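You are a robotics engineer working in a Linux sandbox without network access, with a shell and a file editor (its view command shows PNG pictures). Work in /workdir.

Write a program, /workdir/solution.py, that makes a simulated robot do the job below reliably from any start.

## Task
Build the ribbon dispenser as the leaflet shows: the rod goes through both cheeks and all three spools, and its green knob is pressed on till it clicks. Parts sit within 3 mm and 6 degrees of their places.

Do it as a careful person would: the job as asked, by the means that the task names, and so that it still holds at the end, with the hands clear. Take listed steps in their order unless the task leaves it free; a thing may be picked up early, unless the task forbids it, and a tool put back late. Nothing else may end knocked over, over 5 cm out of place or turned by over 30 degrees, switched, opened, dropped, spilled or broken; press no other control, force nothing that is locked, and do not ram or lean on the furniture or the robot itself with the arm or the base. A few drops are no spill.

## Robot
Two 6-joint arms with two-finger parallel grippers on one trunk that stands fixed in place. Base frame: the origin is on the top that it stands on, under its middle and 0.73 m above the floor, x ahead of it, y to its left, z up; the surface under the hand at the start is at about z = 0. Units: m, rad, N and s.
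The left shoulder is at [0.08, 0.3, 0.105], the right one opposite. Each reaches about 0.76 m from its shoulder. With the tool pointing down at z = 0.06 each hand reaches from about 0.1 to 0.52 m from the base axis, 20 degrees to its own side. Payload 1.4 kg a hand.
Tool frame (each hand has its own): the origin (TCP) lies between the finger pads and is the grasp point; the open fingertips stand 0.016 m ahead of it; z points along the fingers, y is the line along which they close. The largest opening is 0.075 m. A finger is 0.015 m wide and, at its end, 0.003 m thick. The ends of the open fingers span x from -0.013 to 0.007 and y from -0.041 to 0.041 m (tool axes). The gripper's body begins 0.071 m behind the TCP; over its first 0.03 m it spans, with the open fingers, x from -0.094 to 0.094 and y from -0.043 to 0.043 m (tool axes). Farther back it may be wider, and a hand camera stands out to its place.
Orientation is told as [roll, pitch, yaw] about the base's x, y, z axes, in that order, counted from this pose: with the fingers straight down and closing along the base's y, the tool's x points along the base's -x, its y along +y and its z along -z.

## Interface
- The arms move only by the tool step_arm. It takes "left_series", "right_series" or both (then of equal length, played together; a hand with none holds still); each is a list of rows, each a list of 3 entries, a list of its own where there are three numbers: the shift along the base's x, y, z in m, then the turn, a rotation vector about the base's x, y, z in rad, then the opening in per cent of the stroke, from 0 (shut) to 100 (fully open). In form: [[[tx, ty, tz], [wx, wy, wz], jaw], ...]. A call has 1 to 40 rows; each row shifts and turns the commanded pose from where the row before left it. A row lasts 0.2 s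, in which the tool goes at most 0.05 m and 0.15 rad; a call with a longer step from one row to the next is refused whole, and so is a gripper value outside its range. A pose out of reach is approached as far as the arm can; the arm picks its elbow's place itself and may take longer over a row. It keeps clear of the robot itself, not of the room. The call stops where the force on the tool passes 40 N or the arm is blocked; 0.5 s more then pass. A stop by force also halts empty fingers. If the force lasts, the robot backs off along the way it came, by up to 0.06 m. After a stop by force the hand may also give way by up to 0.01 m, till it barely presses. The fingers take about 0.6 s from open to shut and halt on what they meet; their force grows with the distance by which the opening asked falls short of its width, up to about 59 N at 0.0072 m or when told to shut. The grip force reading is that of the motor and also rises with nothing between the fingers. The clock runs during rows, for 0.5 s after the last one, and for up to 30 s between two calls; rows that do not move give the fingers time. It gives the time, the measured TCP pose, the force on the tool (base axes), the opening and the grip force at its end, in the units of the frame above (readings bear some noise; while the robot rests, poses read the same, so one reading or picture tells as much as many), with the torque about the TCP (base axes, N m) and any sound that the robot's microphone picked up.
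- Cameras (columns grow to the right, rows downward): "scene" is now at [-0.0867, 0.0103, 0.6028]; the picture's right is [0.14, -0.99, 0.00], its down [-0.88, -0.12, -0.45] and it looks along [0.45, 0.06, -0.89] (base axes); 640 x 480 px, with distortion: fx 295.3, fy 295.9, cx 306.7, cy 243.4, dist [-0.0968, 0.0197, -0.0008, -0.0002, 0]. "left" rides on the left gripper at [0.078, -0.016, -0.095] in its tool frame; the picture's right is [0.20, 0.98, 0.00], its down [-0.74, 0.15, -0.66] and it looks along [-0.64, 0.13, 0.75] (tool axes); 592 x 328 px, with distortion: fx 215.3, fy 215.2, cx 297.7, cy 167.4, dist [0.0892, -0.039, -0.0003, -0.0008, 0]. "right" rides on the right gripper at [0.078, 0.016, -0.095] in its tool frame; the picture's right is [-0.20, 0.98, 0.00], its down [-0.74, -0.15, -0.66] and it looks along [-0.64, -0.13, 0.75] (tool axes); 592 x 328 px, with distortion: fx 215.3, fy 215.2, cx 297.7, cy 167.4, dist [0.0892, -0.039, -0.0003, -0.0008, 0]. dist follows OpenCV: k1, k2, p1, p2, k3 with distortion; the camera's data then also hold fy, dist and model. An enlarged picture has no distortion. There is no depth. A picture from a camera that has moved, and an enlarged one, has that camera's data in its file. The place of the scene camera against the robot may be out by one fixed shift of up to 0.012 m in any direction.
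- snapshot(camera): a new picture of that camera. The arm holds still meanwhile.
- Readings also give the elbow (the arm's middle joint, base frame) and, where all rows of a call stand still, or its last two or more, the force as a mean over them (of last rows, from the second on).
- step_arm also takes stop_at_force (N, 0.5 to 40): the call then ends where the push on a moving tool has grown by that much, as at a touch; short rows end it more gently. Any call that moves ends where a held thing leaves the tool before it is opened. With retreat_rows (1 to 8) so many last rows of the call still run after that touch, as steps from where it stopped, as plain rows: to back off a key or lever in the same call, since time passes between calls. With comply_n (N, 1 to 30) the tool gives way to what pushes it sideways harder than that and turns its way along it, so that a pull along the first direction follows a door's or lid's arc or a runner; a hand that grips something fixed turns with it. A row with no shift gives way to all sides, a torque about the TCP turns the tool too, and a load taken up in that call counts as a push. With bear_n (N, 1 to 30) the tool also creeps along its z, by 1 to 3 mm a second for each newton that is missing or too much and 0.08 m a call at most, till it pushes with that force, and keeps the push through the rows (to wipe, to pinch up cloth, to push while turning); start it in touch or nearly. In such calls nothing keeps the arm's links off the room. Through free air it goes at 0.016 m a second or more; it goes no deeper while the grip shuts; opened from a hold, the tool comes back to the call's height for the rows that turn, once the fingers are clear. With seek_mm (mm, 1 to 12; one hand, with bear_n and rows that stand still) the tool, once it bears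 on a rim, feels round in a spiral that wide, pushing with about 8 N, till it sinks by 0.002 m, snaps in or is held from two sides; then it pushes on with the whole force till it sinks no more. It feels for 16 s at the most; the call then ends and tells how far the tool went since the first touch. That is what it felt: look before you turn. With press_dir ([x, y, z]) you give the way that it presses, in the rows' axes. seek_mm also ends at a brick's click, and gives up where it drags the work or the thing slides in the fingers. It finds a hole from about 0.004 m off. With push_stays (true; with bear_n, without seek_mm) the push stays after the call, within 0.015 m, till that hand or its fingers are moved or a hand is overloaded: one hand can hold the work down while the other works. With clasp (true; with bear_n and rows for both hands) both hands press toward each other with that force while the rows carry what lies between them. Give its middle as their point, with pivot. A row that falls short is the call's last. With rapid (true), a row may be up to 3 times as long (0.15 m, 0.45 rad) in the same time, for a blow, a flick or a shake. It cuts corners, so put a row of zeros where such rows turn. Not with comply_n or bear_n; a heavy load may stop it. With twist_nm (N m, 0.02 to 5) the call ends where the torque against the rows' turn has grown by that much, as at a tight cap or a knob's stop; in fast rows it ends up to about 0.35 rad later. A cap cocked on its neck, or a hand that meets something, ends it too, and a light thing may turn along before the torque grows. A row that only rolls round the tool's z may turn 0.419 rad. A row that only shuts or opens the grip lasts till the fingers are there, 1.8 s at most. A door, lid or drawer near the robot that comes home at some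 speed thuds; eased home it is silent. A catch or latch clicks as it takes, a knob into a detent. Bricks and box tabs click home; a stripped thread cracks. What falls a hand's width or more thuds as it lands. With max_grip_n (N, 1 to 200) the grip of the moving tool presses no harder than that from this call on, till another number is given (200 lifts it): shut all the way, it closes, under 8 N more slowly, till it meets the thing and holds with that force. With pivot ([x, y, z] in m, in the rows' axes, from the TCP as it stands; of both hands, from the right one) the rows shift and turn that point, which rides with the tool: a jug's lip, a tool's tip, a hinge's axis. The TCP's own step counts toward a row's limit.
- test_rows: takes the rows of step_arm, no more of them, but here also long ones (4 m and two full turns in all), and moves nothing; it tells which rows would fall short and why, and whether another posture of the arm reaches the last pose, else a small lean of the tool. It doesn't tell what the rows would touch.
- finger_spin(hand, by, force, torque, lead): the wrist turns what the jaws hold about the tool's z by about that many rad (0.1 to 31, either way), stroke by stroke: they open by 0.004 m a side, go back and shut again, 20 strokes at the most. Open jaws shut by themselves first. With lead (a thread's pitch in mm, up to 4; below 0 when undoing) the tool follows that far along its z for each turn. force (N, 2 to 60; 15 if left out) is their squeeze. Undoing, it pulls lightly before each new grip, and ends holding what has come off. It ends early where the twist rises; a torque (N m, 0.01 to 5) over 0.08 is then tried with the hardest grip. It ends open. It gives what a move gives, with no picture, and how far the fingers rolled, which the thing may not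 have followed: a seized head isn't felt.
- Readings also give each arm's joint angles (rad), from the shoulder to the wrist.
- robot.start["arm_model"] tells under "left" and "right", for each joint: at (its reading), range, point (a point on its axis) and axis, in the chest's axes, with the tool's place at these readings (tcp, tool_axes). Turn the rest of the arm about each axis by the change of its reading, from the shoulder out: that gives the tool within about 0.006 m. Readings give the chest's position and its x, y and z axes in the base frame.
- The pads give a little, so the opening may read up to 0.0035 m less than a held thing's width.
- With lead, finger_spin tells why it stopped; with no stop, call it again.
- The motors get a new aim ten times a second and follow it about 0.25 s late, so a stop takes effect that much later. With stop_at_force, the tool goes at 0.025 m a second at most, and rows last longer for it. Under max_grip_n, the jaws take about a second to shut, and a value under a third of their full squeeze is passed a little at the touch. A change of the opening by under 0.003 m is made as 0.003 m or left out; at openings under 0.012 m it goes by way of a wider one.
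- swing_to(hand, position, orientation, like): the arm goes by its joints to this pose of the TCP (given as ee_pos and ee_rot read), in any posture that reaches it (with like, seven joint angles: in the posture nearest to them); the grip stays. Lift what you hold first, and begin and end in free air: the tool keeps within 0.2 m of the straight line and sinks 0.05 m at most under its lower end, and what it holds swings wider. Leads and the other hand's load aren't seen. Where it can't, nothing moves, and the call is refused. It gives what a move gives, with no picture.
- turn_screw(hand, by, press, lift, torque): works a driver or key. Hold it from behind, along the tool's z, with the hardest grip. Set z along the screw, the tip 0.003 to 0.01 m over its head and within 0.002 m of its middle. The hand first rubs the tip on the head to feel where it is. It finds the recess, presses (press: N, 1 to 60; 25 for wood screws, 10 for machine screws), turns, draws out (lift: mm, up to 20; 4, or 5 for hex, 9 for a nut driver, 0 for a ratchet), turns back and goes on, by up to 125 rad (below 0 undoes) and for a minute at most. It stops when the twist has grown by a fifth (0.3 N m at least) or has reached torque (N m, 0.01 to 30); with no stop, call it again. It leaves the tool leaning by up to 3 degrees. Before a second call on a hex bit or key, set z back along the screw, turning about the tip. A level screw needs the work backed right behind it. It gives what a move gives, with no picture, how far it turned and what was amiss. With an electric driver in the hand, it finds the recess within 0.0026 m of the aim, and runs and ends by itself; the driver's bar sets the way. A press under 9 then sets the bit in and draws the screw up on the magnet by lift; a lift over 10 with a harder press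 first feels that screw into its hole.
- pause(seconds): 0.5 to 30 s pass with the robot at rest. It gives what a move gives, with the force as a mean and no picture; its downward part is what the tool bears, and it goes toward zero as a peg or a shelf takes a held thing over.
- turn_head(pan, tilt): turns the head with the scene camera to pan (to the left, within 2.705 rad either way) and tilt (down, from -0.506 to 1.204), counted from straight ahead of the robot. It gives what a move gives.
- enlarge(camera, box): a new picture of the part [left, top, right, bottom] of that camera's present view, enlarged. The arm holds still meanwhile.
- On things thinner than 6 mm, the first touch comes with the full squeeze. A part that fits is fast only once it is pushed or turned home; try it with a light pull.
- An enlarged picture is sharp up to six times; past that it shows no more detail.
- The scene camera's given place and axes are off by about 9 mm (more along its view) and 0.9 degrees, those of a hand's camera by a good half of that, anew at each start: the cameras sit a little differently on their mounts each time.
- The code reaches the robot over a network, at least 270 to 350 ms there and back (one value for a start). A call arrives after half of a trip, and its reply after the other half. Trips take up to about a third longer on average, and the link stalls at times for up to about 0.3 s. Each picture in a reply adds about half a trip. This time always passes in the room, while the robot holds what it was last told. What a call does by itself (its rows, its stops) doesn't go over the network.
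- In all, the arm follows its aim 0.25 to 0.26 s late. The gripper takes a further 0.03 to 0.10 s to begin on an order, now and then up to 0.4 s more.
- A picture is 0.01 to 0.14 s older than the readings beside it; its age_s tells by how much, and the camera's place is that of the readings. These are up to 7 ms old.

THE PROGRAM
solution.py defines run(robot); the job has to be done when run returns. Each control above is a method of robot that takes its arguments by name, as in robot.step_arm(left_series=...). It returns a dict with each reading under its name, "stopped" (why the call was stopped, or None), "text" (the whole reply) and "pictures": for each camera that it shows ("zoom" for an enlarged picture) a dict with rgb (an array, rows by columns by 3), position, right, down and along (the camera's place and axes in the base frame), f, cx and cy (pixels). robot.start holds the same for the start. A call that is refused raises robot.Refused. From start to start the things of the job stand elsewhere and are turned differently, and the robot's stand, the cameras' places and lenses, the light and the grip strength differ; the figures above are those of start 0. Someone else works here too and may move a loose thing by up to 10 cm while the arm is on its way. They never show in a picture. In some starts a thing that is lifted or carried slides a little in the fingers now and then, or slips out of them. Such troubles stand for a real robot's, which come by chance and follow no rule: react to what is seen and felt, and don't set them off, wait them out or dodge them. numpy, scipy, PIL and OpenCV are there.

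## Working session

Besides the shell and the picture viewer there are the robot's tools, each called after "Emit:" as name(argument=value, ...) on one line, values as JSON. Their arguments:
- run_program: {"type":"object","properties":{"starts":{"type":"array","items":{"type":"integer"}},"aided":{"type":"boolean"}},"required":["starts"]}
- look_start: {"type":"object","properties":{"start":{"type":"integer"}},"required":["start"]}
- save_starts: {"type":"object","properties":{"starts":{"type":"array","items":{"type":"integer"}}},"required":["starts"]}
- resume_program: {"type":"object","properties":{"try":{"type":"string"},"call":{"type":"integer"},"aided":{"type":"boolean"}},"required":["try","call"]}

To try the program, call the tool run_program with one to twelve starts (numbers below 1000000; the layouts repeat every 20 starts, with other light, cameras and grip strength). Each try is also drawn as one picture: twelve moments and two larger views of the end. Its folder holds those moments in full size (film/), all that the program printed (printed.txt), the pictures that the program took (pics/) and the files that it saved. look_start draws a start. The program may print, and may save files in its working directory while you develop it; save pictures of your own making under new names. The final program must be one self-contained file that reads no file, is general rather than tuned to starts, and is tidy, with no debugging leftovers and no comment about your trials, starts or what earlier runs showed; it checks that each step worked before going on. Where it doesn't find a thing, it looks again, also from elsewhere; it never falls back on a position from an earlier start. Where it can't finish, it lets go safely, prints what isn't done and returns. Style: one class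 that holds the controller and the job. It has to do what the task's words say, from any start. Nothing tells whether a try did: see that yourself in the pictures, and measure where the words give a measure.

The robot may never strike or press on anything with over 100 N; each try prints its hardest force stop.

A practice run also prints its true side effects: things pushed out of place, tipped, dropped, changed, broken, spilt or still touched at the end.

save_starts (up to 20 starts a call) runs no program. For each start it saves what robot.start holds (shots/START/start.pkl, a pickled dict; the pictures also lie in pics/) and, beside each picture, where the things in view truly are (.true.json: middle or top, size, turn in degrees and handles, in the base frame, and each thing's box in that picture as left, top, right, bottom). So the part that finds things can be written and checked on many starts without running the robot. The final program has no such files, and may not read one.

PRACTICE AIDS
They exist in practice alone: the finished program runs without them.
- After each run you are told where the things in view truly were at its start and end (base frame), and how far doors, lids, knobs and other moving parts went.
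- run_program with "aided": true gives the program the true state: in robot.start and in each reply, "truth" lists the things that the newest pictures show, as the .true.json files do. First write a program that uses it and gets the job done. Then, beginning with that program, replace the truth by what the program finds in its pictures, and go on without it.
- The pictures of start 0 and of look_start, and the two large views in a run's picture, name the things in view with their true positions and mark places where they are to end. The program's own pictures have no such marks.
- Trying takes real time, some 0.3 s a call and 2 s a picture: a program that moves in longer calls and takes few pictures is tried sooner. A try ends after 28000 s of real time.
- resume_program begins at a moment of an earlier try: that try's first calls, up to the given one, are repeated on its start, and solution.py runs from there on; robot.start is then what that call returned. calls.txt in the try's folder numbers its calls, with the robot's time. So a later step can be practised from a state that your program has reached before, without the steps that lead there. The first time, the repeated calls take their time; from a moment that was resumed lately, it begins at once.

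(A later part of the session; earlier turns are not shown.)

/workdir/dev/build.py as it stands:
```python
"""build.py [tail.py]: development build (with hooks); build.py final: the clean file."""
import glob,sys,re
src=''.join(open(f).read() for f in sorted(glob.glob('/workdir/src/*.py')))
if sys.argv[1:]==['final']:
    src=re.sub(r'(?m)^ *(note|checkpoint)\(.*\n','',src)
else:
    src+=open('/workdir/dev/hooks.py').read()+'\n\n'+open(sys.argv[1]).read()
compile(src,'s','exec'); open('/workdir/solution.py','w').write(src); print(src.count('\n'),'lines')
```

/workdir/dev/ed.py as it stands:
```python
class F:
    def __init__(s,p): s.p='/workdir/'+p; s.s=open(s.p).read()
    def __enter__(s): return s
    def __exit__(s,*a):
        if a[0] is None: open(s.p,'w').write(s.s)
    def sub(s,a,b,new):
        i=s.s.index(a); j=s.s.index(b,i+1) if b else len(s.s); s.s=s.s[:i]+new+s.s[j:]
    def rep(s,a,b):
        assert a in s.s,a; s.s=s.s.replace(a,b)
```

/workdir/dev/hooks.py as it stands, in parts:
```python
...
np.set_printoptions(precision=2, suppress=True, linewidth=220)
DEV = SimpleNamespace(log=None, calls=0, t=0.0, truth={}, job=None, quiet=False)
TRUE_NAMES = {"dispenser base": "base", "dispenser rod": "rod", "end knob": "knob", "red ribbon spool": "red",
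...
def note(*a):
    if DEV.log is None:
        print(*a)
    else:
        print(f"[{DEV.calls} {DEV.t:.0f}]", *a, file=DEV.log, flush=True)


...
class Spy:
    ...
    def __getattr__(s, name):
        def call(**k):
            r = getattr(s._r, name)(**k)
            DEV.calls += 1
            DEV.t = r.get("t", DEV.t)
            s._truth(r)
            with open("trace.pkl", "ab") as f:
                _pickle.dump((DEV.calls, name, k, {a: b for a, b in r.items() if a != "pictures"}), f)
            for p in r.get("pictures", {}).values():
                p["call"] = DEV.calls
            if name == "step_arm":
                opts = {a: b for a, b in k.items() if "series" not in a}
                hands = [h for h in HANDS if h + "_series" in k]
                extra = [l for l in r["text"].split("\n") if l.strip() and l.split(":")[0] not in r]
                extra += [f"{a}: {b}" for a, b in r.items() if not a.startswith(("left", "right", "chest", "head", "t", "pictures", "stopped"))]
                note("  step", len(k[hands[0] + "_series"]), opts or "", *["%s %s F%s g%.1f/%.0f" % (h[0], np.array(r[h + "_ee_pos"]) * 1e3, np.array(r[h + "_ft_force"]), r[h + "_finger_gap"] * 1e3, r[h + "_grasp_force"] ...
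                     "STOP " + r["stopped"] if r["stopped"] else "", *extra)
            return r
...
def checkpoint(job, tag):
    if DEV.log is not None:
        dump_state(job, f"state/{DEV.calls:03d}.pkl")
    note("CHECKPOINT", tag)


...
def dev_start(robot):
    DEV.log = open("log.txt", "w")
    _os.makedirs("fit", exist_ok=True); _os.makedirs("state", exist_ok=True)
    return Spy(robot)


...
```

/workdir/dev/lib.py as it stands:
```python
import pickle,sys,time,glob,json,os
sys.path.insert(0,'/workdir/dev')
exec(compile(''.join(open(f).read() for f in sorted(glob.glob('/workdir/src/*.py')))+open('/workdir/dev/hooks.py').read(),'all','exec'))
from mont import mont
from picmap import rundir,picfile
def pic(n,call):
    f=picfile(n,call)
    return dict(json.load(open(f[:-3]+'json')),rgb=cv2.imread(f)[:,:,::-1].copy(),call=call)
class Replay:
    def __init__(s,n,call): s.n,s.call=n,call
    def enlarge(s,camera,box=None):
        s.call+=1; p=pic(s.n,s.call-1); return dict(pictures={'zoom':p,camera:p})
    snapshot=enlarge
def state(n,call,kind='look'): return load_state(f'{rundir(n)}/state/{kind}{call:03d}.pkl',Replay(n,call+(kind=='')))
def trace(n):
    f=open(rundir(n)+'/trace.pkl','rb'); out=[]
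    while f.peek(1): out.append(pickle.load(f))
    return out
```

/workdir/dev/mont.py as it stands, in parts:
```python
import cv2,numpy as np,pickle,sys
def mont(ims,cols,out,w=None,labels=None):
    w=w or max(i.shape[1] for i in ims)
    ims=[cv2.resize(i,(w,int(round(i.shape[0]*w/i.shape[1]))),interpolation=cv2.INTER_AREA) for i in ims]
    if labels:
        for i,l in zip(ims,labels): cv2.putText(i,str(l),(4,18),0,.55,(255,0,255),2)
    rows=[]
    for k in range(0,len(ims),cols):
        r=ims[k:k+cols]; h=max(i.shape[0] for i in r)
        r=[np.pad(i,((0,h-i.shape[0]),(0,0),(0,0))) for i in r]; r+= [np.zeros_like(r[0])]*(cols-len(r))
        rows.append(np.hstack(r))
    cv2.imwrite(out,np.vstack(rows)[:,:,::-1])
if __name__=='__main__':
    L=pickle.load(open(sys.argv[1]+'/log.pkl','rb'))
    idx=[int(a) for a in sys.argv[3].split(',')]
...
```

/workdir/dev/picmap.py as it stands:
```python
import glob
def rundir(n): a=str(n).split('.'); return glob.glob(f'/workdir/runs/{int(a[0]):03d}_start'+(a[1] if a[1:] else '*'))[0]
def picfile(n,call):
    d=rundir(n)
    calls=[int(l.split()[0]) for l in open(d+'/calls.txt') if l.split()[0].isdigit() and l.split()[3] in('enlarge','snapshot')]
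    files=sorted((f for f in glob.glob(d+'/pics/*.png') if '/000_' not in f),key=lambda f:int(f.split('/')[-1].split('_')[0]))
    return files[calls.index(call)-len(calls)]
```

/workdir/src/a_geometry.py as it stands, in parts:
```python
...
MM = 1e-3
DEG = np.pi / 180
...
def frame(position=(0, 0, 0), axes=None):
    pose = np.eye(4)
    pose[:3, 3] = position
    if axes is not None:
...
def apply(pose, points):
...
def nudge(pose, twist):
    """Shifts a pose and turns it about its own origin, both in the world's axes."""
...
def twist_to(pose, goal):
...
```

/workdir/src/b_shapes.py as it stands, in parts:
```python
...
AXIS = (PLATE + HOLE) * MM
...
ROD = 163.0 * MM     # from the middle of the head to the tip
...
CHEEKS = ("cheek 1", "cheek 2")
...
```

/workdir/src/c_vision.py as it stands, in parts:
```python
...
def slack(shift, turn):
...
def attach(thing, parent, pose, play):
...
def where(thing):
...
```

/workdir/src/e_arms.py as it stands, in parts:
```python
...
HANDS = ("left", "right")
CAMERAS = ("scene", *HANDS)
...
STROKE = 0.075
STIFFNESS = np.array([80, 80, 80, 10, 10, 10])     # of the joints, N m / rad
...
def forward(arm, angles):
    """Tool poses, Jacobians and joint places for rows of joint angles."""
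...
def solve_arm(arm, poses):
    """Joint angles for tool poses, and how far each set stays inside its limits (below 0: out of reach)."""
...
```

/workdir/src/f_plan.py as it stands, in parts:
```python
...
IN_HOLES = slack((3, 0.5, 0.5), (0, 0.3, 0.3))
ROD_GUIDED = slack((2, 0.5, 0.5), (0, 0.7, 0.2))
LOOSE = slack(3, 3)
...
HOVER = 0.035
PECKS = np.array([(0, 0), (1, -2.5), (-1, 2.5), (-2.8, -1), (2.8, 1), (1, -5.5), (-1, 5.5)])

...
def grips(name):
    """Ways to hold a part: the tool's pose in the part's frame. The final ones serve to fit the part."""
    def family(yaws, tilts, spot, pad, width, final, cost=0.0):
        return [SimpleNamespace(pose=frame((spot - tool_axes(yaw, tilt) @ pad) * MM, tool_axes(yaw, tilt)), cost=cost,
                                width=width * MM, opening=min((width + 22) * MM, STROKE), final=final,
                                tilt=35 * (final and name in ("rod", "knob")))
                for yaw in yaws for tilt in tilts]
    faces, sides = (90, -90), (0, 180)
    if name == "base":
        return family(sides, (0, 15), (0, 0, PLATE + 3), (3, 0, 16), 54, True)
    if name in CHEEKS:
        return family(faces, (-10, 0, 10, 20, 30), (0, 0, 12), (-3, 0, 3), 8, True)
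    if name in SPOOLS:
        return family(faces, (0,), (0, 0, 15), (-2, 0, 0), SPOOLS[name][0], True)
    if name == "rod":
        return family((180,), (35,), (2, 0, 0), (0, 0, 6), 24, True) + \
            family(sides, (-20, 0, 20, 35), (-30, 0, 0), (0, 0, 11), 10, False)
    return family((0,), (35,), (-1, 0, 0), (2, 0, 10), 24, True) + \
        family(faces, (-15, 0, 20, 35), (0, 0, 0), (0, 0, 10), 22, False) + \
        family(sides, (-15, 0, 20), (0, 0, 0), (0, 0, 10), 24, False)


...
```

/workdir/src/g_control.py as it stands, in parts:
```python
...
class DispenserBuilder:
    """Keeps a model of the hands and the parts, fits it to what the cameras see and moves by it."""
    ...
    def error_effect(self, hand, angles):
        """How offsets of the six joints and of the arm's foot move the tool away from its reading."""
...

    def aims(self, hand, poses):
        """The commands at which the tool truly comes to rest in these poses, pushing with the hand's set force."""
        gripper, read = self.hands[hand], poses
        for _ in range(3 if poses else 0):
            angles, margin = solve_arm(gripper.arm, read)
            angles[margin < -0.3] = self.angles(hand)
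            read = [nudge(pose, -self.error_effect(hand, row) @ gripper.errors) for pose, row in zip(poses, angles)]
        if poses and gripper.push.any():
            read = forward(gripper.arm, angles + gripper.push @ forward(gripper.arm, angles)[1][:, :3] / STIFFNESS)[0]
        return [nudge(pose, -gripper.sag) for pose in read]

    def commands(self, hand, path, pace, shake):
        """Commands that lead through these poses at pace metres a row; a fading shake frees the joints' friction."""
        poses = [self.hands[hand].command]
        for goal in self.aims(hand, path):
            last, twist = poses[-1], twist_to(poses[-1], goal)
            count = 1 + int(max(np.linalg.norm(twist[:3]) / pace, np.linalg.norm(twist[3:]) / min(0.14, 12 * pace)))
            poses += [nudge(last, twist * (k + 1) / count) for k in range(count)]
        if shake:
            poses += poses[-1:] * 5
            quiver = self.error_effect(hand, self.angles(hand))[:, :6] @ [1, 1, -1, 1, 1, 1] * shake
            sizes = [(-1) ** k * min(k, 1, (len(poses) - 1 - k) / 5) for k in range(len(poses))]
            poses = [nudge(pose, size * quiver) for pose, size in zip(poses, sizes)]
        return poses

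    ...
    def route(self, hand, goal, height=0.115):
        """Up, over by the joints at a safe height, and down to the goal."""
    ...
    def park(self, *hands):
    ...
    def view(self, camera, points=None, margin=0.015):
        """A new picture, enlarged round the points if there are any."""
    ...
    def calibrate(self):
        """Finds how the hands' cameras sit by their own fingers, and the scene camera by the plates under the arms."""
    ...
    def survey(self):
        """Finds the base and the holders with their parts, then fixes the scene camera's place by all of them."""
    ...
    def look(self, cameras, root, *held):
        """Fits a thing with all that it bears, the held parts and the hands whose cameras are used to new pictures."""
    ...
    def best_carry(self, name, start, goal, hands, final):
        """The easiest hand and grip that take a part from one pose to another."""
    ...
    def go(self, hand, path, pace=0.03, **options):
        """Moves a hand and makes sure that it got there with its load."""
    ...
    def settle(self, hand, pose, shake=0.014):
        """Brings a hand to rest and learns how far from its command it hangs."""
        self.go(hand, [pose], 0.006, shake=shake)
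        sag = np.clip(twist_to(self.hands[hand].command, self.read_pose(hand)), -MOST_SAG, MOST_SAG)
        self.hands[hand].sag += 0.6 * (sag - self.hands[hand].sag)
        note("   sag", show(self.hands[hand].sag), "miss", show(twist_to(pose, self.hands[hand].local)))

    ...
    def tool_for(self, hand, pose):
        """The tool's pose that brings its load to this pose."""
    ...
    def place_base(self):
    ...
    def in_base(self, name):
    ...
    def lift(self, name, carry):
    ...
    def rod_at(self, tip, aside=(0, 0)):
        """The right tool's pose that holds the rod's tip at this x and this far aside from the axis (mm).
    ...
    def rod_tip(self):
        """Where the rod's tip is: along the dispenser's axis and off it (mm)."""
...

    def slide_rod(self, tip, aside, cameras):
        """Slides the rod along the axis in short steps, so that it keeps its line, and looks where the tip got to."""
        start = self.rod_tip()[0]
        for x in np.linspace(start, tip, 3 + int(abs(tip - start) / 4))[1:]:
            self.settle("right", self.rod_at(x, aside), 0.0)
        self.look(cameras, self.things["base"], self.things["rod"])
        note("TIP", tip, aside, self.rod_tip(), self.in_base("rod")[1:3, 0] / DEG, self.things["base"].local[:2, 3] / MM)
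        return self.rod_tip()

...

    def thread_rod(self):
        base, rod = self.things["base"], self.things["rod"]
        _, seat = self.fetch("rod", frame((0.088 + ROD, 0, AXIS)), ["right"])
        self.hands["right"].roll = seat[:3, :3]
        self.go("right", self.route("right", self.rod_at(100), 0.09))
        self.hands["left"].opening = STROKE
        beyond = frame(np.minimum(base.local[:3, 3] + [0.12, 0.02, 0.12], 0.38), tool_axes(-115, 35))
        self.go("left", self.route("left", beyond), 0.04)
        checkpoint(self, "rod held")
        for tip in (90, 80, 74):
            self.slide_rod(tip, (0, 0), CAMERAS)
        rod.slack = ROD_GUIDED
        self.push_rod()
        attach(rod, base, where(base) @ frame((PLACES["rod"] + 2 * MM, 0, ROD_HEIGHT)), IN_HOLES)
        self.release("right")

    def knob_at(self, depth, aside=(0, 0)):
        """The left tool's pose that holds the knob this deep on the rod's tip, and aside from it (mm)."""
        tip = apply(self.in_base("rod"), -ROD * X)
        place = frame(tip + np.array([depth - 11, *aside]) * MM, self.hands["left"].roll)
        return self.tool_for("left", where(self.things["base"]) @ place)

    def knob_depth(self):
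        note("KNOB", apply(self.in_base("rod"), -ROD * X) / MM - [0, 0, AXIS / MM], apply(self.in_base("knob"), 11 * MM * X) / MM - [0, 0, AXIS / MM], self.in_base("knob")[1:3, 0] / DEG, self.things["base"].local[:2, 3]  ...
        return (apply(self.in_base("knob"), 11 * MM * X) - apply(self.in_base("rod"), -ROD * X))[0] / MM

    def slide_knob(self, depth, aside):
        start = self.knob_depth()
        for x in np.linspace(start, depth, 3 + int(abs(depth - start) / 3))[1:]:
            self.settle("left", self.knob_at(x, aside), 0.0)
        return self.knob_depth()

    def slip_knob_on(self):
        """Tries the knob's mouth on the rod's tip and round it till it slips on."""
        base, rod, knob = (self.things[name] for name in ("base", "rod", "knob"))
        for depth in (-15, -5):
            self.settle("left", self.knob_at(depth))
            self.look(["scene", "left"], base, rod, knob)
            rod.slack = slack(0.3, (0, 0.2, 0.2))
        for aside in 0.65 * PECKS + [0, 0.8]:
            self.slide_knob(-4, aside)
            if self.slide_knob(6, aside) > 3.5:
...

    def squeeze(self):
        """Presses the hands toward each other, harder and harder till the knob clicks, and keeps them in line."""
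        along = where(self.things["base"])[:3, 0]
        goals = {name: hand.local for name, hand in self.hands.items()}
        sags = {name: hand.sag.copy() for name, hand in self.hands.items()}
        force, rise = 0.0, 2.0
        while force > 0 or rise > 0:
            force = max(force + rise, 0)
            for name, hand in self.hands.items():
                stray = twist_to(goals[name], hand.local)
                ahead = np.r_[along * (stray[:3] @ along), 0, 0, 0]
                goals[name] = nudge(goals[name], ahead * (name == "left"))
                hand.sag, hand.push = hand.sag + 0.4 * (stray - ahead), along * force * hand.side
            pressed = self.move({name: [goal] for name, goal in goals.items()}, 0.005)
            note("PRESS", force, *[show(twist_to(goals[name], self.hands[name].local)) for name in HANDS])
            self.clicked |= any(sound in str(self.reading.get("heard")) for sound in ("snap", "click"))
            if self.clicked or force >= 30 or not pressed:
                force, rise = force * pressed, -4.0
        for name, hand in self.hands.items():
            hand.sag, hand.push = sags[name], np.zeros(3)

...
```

View /workdir/my/a.png

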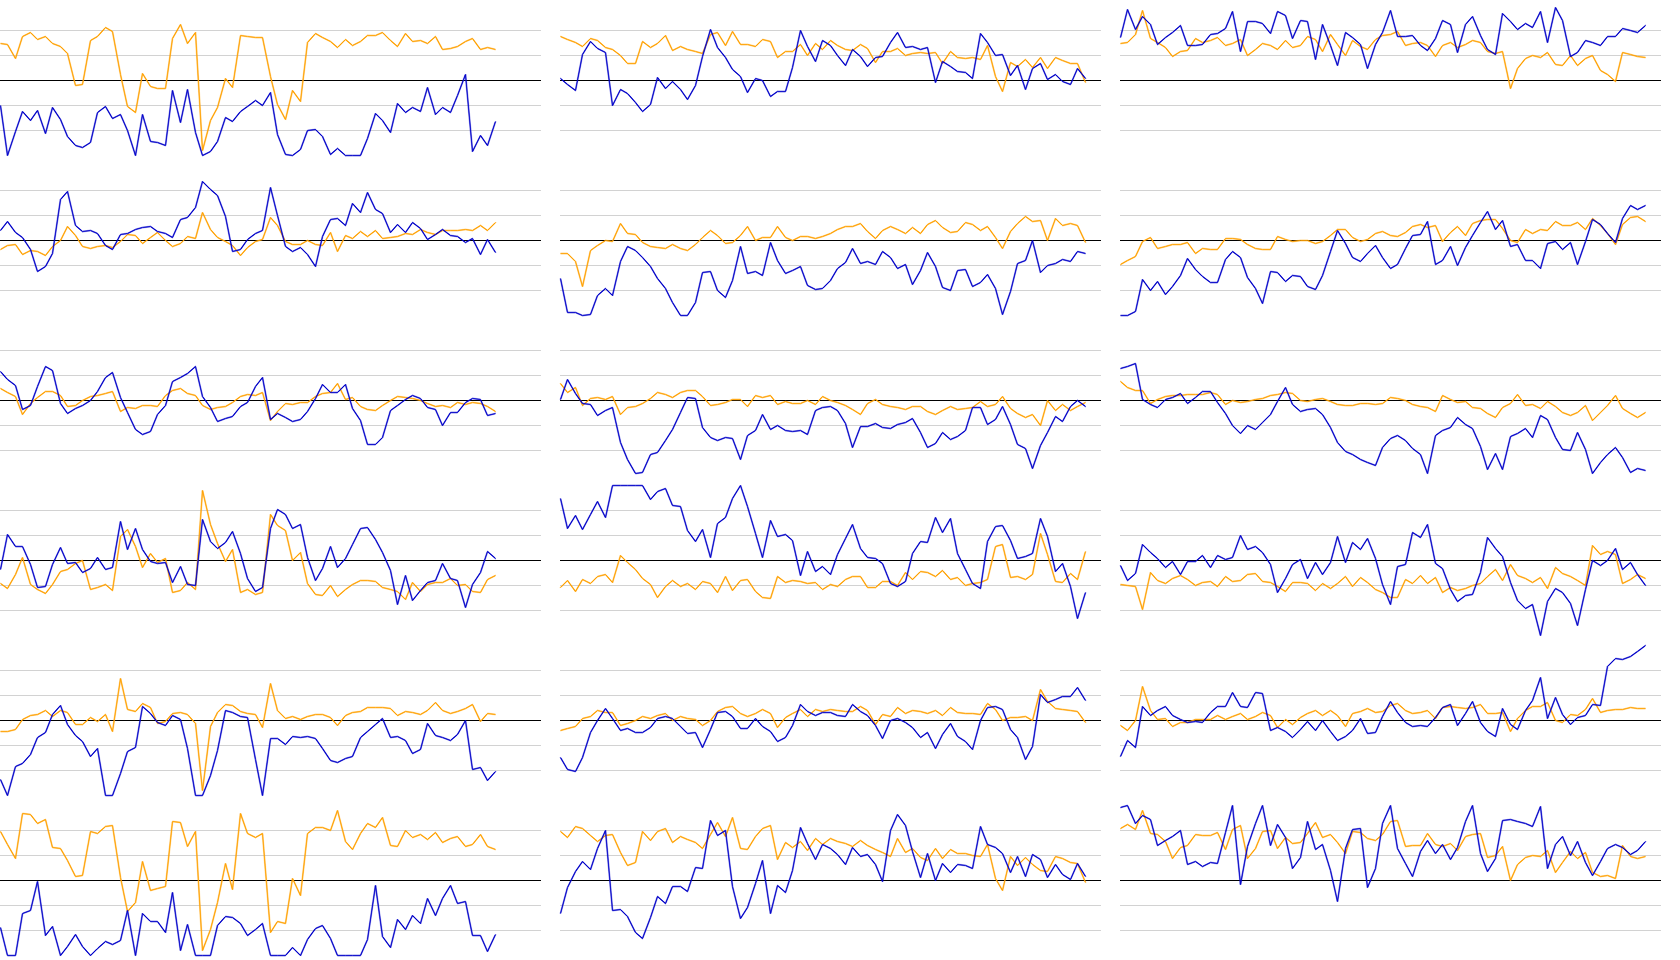

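```bash
cd /workdir && for s in 48 49; do awk '/CHECKPOINT knob/,0' runs/027_start$s/log.txt | grep -E "fit|KNOB|CHECK|PRESS" | sed -E 's/ (red|yellow|blue):[^)]*\)//g; s/ +/ /g' | cut -c1-230 | head -42; done; grep -B8 "TROUBLE" runs/027_start50/log.txt | cut -c1-400
```

```text
[271 470] CHECKPOINT knob
[276 481] fit s275,l276 rod rest:98,95(-0.3 -0.1 -0.1 y-0.4) knob:36,61(-0.7 0.3 0.4)
[278 485] fit l278 rod rest:88(-0.3 -0.1 -0.0 y-0.4) knob:29(-0.5 -0.5 0.2)
[288 508] fit s287,r288 base:87,99(-1.7 0.3 -0.5 y-0.2) rod:56,86(-1.5 -0.6 -0.1) c1:93,79(-1.5 -0.6 0.1 y-0.1) c2:75,92(-0.8 -0.6 -0.1 y-0.3)
[290 514] fit r290 base:96(-1.7 0.3 -0.5 y-0.2) rod:77(-1.6 -0.4 -0.3) c1:-(-1.8 -0.7 0.1 y-0.2) c2:78(-0.7 -0.8 0.1 y-0.3)
[293 520] CHECKPOINT both held
[296 523] fit s295,l296 base:91,80(-1.5 0.2 -0.5 y-0.2) c1:93,86(-1.4 -0.6 -0.1 y0.0) c2:78,-(-2.3 -0.4 -0.9 y-0.4 t2) rod:74,-(-1.0 -0.1 -1.1 t91) knob:31,66(-1.1 0.2 0.5 t91)
[299 528] fit s298,l299 base:88,63(-1.5 0.3 -0.5 y-0.1) c1:92,80(-1.8 -0.7 0.1 y-0.0) c2:77,-(-2.3 -0.3 -0.9 y-0.4 t2) rod:73,-(-1.1 -0.1 -0.8 t91) knob:30,68(-1.5 0.8 0.4)
[299 528] KNOB [-82.52 1.48 -2.64] [-89.45 2.25 -4.35] [ 0.2 -0.67] [245.51 18.31]
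[301 534] KNOB [-82.52 1.58 -2.64] [-87.33 1.34 -2.01] [0.08 0.08] [245.51 18.31]
[301 534] KNOB [-82.52 1.58 -2.64] [-87.33 1.34 -2.01] [0.08 0.08] [245.51 18.31]
[306 539] KNOB [-82.3 1.49 -3.17] [-82.7 0.93 -3.88] [ 0.59 -1.3 ] [245.51 18.31]
[306 539] KNOB [-82.3 1.49 -3.17] [-82.7 0.93 -3.88] [ 0.59 -1.3 ] [245.51 18.31]
[309 543] KNOB [-82.3 1.49 -3.17] [-83.61 1.6 -3.84] [-0.58 0.75] [245.51 18.31]
[309 543] KNOB [-82.3 1.49 -3.17] [-83.61 1.6 -3.84] [-0.58 0.75] [245.51 18.31]
[313 547] KNOB [-81.79 1.35 -3.62] [-82.3 1.89 -5.32] [ 0.38 -1.1 ] [245.51 18.31]
[313 547] KNOB [-81.79 1.35 -3.62] [-82.3 1.89 -5.32] [ 0.38 -1.1 ] [245.51 18.31]
[316 551] KNOB [-81.79 1.45 -3.62] [-83.29 2.37 0.84] [-0.31 0.51] [245.51 18.31]
[316 551] KNOB [-81.79 1.45 -3.62] [-83.29 2.37 0.84] [-0.31 0.51] [245.51 18.31]
[320 555] KNOB [-81.25 1.32 -4.66] [-80.33 0.11 -1.28] [ 0.78 -0.7 ] [245.51 18.31]
[320 555] KNOB [-81.25 1.32 -4.66] [-80.33 0.11 -1.28] [ 0.78 -0.7 ] [245.51 18.31]
[323 558] KNOB [-81.15 1.28 -4.66] [-81.14 1.11 -1.82] [-0.41 1.2 ] [245.51 18.31]
[323 558] KNOB [-81.15 1.28 -4.66] [-81.14 1.11 -1.82] [-0.41 1.2 ] [245.51 18.31]
[326 562] KNOB [-80.74 1.22 -5.03] [-77.67 -0.74 -5.18] [ 0.51 -0.59] [245.51 18.31]
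[326 562] KNOB [-80.74 1.22 -5.03] [-77.67 -0.74 -5.18] [ 0.51 -0.59] [245.51 18.31]
[330 566] KNOB [-80.74 1.12 -4.93] [-85. 4.23 -8.18] [-0.1 -0.26] [245.51 18.31]
[330 566] KNOB [-80.74 1.12 -4.93] [-85. 4.23 -8.18] [-0.1 -0.26] [245.51 18.31]
[335 571] KNOB [-80.74 1.12 -5.03] [-79.28 0.79 -4.67] [ 0.31 -0.88] [245.51 18.31]
[335 571] KNOB [-80.74 1.12 -5.03] [-79.28 0.79 -4.67] [ 0.31 -0.88] [245.51 18.31]
[338 575] KNOB [-80.74 1.23 -4.94] [-82.88 2.98 -6.33] [-0.12 0.53] [245.51 18.31]
[338 575] KNOB [-80.74 1.23 -4.94] [-82.88 2.98 -6.33] [-0.12 0.53] [245.51 18.31]
[342 579] KNOB [-80.64 1.29 -5.03] [-79.1 0.81 -11.46] [ 0.56 -1.27] [245.51 18.31]
[342 579] KNOB [-80.64 1.29 -5.03] [-79.1 0.81 -11.46] [ 0.56 -1.27] [245.51 18.31]
[345 583] KNOB [-82.54 1.28 -2.3 ] [-85.15 1.02 1.63] [-0.22 0.14] [245.51 18.31]
[345 583] KNOB [-82.54 1.28 -2.3 ] [-85.15 1.02 1.63] [-0.22 0.14] [245.51 18.31]
[349 587] KNOB [-82.18 2.19 -3.28] [-82.76 0.43 0.74] [ 0.37 -0.79] [245.51 18.31]
[349 587] CHECKPOINT trouble
[286 515] CHECKPOINT knob
[291 525] fit s290,l291 rod rest:65,89(-0.1 -0.0 -0.0 y0.3) knob:46,60(-0.9 0.0 0.6)
[293 530] fit l293 rod rest:82(-0.0 0.1 0.0 y0.3) knob:29(-0.8 -0.4 -0.3)
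[303 552] fit s302,r303 base:91,96(-1.3 -0.1 -0.5 y-0.0) rod:74,76(-1.2 -0.1 -0.2) c1:92,52(-1.2 0.1 0.1 y0.0) c2:78,77(-1.4 -0.1 0.1 y-0.0)
[305 558] fit r305 base:97(-1.3 0.0 -0.5 y0.0) rod:44(-1.4 -0.0 -0.3) c1:-(-1.4 0.0 0.1 y0.0) c2:80(-1.4 -0.3 0.2 y0.1)
[308 565] CHECKPOINT both held
[311 568] fit s310,l311 base:94,56(-1.1 0.0 -0.5 y0.0) c1:92,82(-1.3 0.1 -0.2 y0.2) c2:54,-(-2.1 -0.8 -0.9 y-0.1 t3) rod:55,-(-1.8 -0.0 -1.4 t91) knob:29,61(-0.4 -0.3 0.1 t91)
[314 574] fit s313,l314 base:95,56(-1.1 0.0 -0.5 y0.0) c1:92,78(-1.4 0.0 0.0 y0.1) c2:54,-(-2.0 -0.8 -0.9 y-0.3 t3) rod:56,-(-1.9 -0.1 -1.4 t91) knob:64,41(-0.9 1.2 -0.2)
[314 574] KNOB [-82.91 0.09 -1.5 ] [-89.25 0.38 -2.97] [ 0.77 -5.87] [231.86 -2. ]
[316 579] KNOB [-82.91 0.09 -1.5 ] [-87.16 -0.21 -0.9 ] [-0.08 -0.25] [231.86 -2. ]
[316 579] KNOB [-82.91 0.09 -1.5 ] [-87.16 -0.21 -0.9 ] [-0.08 -0.25] [231.86 -2. ]
[321 585] KNOB [-82.9 -0.21 -1.5 ] [-79.06 -0.04 -1.93] [ 0.11 -0.65] [231.86 -2. ]
[322 586] PRESS 2.0 (0.2 -2.6 1.0 | -0.4 -0.2 -0.2) (0.3 0.7 0.3 | 0.2 -0.1 0.1)
[323 588] PRESS 4.0 (0.6 -1.7 0.6 | -0.3 0.0 0.1) (0.3 1.2 0.7 | 0.2 -0.0 0.2)
[324 589] PRESS 6.0 (0.2 -1.7 0.1 | 0.0 -0.0 0.2) (-0.1 1.4 0.6 | 0.2 0.1 0.1)
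[325 591] PRESS 8.0 (0.2 -0.5 0.5 | -0.0 0.1 0.3) (0.1 1.6 0.9 | 0.2 -0.0 0.1)
[326 592] PRESS 10.0 (0.4 -0.7 0.6 | -0.1 0.0 0.3) (0.5 1.7 1.2 | 0.4 -0.2 0.3)
[327 594] PRESS 12.0 (0.3 -0.7 0.9 | -0.1 -0.1 0.1) (0.3 2.4 1.2 | 0.3 -0.3 0.3)
[328 595] PRESS 14.0 (0.6 -0.9 1.2 | -0.2 -0.1 0.1) (0.2 2.8 1.4 | 0.4 -0.2 0.3)
[329 597] PRESS 10.0 (0.3 0.5 0.9 | 0.5 -0.1 0.1) (-0.2 2.0 0.9 | 0.1 -0.1 0.1)
[330 599] PRESS 6.0 (0.4 0.9 0.4 | 0.7 -0.0 0.2) (-0.6 1.5 0.5 | -0.2 0.0 0.0)
[331 601] PRESS 2.0 (0.1 0.8 -0.1 | 0.5 -0.1 0.2) (-0.7 0.4 0.0 | -0.4 0.0 -0.0)
[332 602] PRESS 0 (0.1 0.5 -0.2 | 0.5 -0.0 0.2) (0.1 -0.6 -0.4 | -0.4 0.1 -0.3)
[337 612] CHECKPOINT end
[338 612] fit s338 base:92(-1.1 0.4 -0.5 y0.0) rod:90(-1.2 0.2 -0.3) knob:66(-1.4 0.0 -0.4) c1:89(-1.0 0.3 0.1 y0.1) c2:84(-1.0 0.4 0.1 y-0.1)
[98 225]   step 10  l [398.4 220.   55.9] F[ 0.4 -0.1  0.4] g51.8/0 
[99 225]    lock left hand [588, 588]
[99 225]   fit l99 spool rest:66(-1.0 -0.3 -0.0 y-0.4) red:82(-1.7 0.1 -0.5) yellow:71(-1.4 0.4 -0.2) blue:70(-2.0 0.1 -0.0)
[99 225]    hand left (-0.2 0.4 1.4 | 0.1 -0.0 0.0) error (0.1 -1.5 -0.2 | 3.1 -4.6 -4.5) [0.173, 0.538, 1.431, 1.23, 1.492, 0.173]
[100 228]   step 6  l [397.8 219.9  51.7] F[ 0.3 -1.1  0.3] g51.8/0 
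[101 229]   step 1 {'max_grip_n': 40} l [397.6 219.5  51.7] F[-0.1 -0.5  0.3] g29.7/41 
[102 231]   step 5  l [397.1 219.2  67.4] F[-0.8 -0.4 -0.6] g29.7/41 
[103 233]   step 19  l [396.6 218.9 124.1] F[-4.2  0.3 -1.5] g29.7/42 
[103 233] TROUBLE the left hand did not get to its place
```

```bash
cd /workdir/dev && python3 - <<'E'
from lib import *
tr=trace('27.50')
for call,name,k,r in tr:
    if call==103:
        print(r['text'][:1500]); print(np.array([np.r_[x[0],x[1]] for x in k['left_series']])*1e3)
for n,c in (('27.42',113),('27.43',89),('27.51',113)):
    for call,name,k,r in trace(n):
        if call in(c-2,c-1,c): print(n,call,r['t'],r['left_ee_pos'],r['left_finger_gap'],r['left_grasp_force'],r.get('heard'))
E
```

```text
t: 232.7
left_ee_pos: [0.3966, 0.2189, 0.1241]
left_ee_rot: [-0.056, 0.089, 0.0]
left_ft_force: [-4.2, 0.3, -1.5]
left_moment: [-0.02, 0.0, -0.01]
left_finger_gap: 0.0297
left_grasp_force: 42.0
left_joint angles: [0.18, 0.545, 0.0, 1.152, 1.522, 1.501, 0.18]
left_elbow: [0.2139, 0.2721, 0.3309]
left hand out of reach, approached as far as the arm can: row 3 (row 3: joint 4 at its end (1 is at the shoulder); short by 0.012 m and 0.0 rad)
right_ee_pos: [0.2114, -0.4136, 0.1289]
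right_ee_rot: [-0.01, -0.059, -0.11]
right_ft_force: [0.2, -0.9, -0.8]
right_moment: [0.03, 0.01, 0.01]
right_finger_gap: 0.0749
right_grasp_force: 0.1
right_joint angles: [-0.557, -0.22, 0.0, 1.997, 1.307, 1.555, -0.445]
right_elbow: [0.0281, -0.2801, 0.3632]
left joints allow a turn about the tool's z of: [2.269, -1.92]
chest position: [0.0, 0.0, 0.1049]
chest axes: [[1.0, 0.0, 0.0], [0.0, 1.0, 0.0], [0.0, 0.0, 1.0]]
head pan, tilt: [0.0, 0.878]
[[  0.08  -0.13  22.82   0.61   3.31  -0.12]
 [  0.08  -0.13  22.82   0.61   3.31  -0.12]
 [  0.08  -0.13  22.82   0.61   3.31  -0.12]
 [ -9.24 -18.05   0.91   5.     2.22   5.71]
 [ -9.24 -18.05   0.91   5.     2.22   5.71]
 [-10.99 -16.54   0.68   5.11   1.71   5.72]
 [-10.99 -16.54   0.68   5.11   1.71   5.72]
 [-12.51 -14.85   0.45   5.18   1.2    5.73]
 [-12.51 -14.85   0.45   5.18   1.2    5.73]
 [-13.79 -13.02   0.22   5.19   0.69   5.73]
 [-13.79 -13.02   0.22   5.19   0.69   5.73]
 [-14.81 -11.09  -0.02   5.16   0.2    5.74]
 [-14.81 -11.09  -0.02   5.16   0.2    5.74]
 [-15.58  -9.08  -0.26   5.09  -0.28   5.75]
 [-15.58  -9.08  -0.26   5.09  -0.28   5.75]
 [-16.07  -7.03  -0.5    4.97  -0.75   5.75]
 [-16.07  -7.03  -0.5    4.97  -0.75   5.75]
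 [ -0.18   0.2  -17.68   0.     0.    -0.  ]
 [ -0.18   0.2  -17.68   0.     0.    -0.  ]]
27.42 111 246.2 [0.3792, 0.287, 0.0509] 0.0238 40.3 None
27.42 112 248.1 [0.3789, 0.2874, 0.0679] 0.0238 40.5 None
27.42 113 250.3 [0.3675, 0.2188, 0.1368] 0.0 0.1 None
27.43 87 187.9 [0.3262, 0.1698, 0.0509] 0.0296 35.5 None
27.43 88 190.0 [0.3263, 0.1705, 0.0673] 0.0296 36.5 None
27.43 89 192.4 [0.2976, 0.1268, 0.1386] 0.0011 0.1 None
27.51 111 236.3 [0.388, 0.36, 0.0501] 0.0238 35.6 None
27.51 112 238.2 [0.3874, 0.3595, 0.0658] 0.0238 35.9 None
27.51 113 240.8 [0.3893, 0.2955, 0.1367] 0.0 13.3 thud
```

```bash
cd /workdir && PYTHONPATH=dev python3 - <<'E'
from ed import F
with F('src/g_control.py') as f:
    f.sub('    def aims(self','    def commands','''    def aims(self, hand, poses):
        """The commands at which the tool truly comes to rest in these poses, pushing with the hand's set force."""
        gripper, read = self.hands[hand], poses
        for _ in range(3):
            angles, margin = solve_arm(gripper.arm, read)
            angles[margin < -0.3] = self.angles(hand)
            read = [nudge(pose, -self.error_effect(hand, row) @ gripper.errors) for pose, row in zip(poses, angles)]
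        free, jacobian, _ = forward(gripper.arm, angles)
        angles = np.clip(angles + gripper.push @ jacobian[:, :3] / STIFFNESS, *(gripper.arm.limits + [0.04, -0.04]).T)
        strained = forward(gripper.arm, angles)[0]
        return [nudge(pose, twist_to(a, b) - gripper.sag) for pose, a, b in zip(read, free, strained)]

''')
    f.rep("for goal in self.aims(hand, path):","for goal in self.aims(hand, path) if path else []:")
    f.sub('    def slide_rod','    def thread_rod','''    def slide(self, hand, pose_at, start, end, aside):
        """Leads a hand along the dispenser's axis in short steps, so that it keeps its line."""
        for x in np.linspace(start, end, 2 + int(abs(end - start) / 3))[1:]:
            self.settle(hand, pose_at(x, aside), 0.0)

    def slide_rod(self, tip, aside=(0, 0), cameras=("scene", "left")):
        self.slide("right", self.rod_at, self.rod_tip()[0], tip, aside)
        self.look(cameras, self.things["base"], self.things["rod"])
        note("TIP", tip, aside, self.rod_tip(), self.in_base("rod")[1:3, 0] / DEG, self.things["base"].local[:2, 3] / MM)
        return self.rod_tip()[0] < tip + 3.5

    def push_rod(self):
        """Pushes the rod in hole by hole; where it misses one, it draws back and tries again a little aside."""
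        hand = self.hands["right"]
        for before, behind in HOLES:
            if self.rod_tip()[0] < behind:
                continue
            for aside in PECKS:
                if self.rod_tip()[0] > before + 2:
                    self.slide_rod(before, aside)
                sag = hand.sag.copy()
                if self.slide_rod(behind, aside):
                    break
                hand.sag = sag
                self.go("right", [self.rod_at(before + 8, aside)], 0.003)
            else:
                raise RuntimeError("the rod does not go through")
        self.slide_rod(-81)

''')
    f.rep('''        for tip in (90, 80, 74):
            self.slide_rod(tip, (0, 0), CAMERAS)''','''        for tip in (92, 83, 75):
            self.slide_rod(tip, cameras=CAMERAS)''')
    f.sub('    def knob_at','    def squeeze','''    def knob_at(self, depth, aside=(0, 0)):
        """The left tool's pose that holds the knob this deep on the rod's tip, and this far from the axis (mm)."""
        place = frame(np.array([self.rod_tip()[0] + depth - 11, *aside]) * MM + AXIS * Z, self.hands["left"].roll)
        return self.tool_for("left", where(self.things["base"]) @ place)

    def knob_depth(self):
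        note("KNOB", apply(self.in_base("rod"), -ROD * X) / MM - [0, 0, AXIS / MM], apply(self.in_base("knob"), 11 * MM * X) / MM - [0, 0, AXIS / MM], self.in_base("knob")[1:3, 0] / DEG, self.things["base"].local[:2, 3] / MM)
        return apply(self.in_base("knob"), 11 * MM * X)[0] / MM - self.rod_tip()[0]

    def slip_knob_on(self):
        """Tries the knob's mouth on the rod's tip and round it till it slips on."""
        hand, base, rod, knob = self.hands["left"], *(self.things[name] for name in ("base", "rod", "knob"))
        for aside in PECKS:
            self.settle("left", self.knob_at(-13, aside))
            self.look(["scene", "left"], base, rod, knob)
            self.slide("left", self.knob_at, self.knob_depth(), -4, aside)
            self.look(["scene", "left"], base, rod, knob)
            sag = hand.sag.copy()
            self.slide("left", self.knob_at, self.knob_depth(), 6, aside)
            if self.knob_depth() > 3:
                return
            hand.sag = sag
        raise RuntimeError("the knob does not find the rod's tip")

''')
    f.rep("self.hands[hand].sag += 0.6 * (sag - self.hands[hand].sag)","self.hands[hand].sag += (0.6 if shake else 0.45) * (sag - self.hands[hand].sag)")
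with F('src/f_plan.py') as f:
    f.rep("ROD_GUIDED = slack((2, 0.5, 0.5), (0, 0.7, 0.2))","ROD_GUIDED = slack((0.15, 0.5, 0.5), (0, 0.7, 0.2))")
    f.rep("PECKS = np.array([(0, 0), (1, -2.5), (-1, 2.5), (-2.8, -1), (2.8, 1), (1, -5.5), (-1, 5.5)])",
          "HOLES = ((75, 63), (54, 42), (23, 11), (-14, -26), (-57, -69))     # the rod's tip before and behind each (mm)\n"
          "PECKS = ((0, 0), (0, 0), (0, -1.3), (0, 1.3), (-1.3, 0), (1.3, 0), (0, -2.8), (0, 2.8), (-2.8, 0), (2.8, 0))")
    f.rep("(2, 0, 0), (0, 0, 6), 24, True)","(2, 0, 0), (1, 0, 8), 24, True)")
with F('dev/hooks.py') as f:
    f.rep('''            r = getattr(s._r, name)(**k)
''','''            cut = name == "step_arm" and DEV.drop is not None and DEV.drop(k)
            r = getattr(s._r, name)(**k)
            if cut:
                r["stopped"] = "injected drop"
''')
    f.rep("quiet=False)","quiet=False, drop=None)")
    f.s+='''

def drop_once(job, names, seed=0):
    """Opens the fingers in the first long carry of each of these parts."""
    left, rng = list(names), np.random.default_rng(seed + int(job.robot.start["left_ee_pos"][0] * 1e4) + int(job.robot.start["pictures"]["scene"]["f"] * 10))

    def drop(k):
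        for h in HANDS:
            rows, load = k.get(h + "_series"), job.hands[h].load
            if rows and load is not None and load.name in left:
                way = np.linalg.norm(np.cumsum([r[0][:2] for r in rows], 0), axis=1)
                if way[-1] > 0.05:
                    i = int(np.argmax(way > min(rng.choice([0.02, 0.03, 0.05, rng.uniform(0, way[-1])]), way[-1] - 0.005)))
                    left.remove(load.name)
                    note("DROP", load.name, i)
                    k[h + "_series"] = rows[:i] + [[r[0], r[1], 100.0] for r in rows[i:i + 2]] + [[[0, 0, 0], [0, 0, 0], j] for j in (100.0, 0.0)]
                    return True
    DEV.drop = drop
'''
E
cat > dev/r_c.py <<'E'
def run(robot):
    job = DispenserBuilder(dev_start(robot))
    job.calibrate()
    job.survey()
    job.place_base()
    order = ["cheek 1", "red", "rod", "knob", "yellow", "cheek 2", "blue"]
    drop_once(job, order)
    for name in order:
        try:
            part = job.things[name]
            start = where(part)
            carry = job.best_carry(name, start, start, HANDS, False)
            job.lift(name, carry)
            h = job.hands[carry.hand]
            job.go(carry.hand, job.route(carry.hand, frame((0.22, 0.05 * h.side - 0.15 * (name == "rod"), 0.14), h.local[:3, :3]), 0.14 - 0.04 * (name in ("rod", "knob"))))
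        except RuntimeError as e:
            note("TROUBLE", e)
        hint = where(part)[:3, 3] * [1, 1, 0]
        attach(part, None, frame(-9 * Z), LOOSE)
        for h in job.hands.values():
            h.load, h.opening = None, STROKE
        job.park(*HANDS)
        part.last = hint
        checkpoint(job, "lost " + name)
        job.view("scene")
        job.view("scene", [hint], 0.13)
        for t in DEV.truth.get("dispenser cheek" if name in CHEEKS else name):
            note("TRUE", name, t)
            job.view("scene", [t["centre"]], 0.11 if name == "rod" else 0.06)
E
python3 dev/build.py dev/r_c.py
```

```text
1647 lines
```

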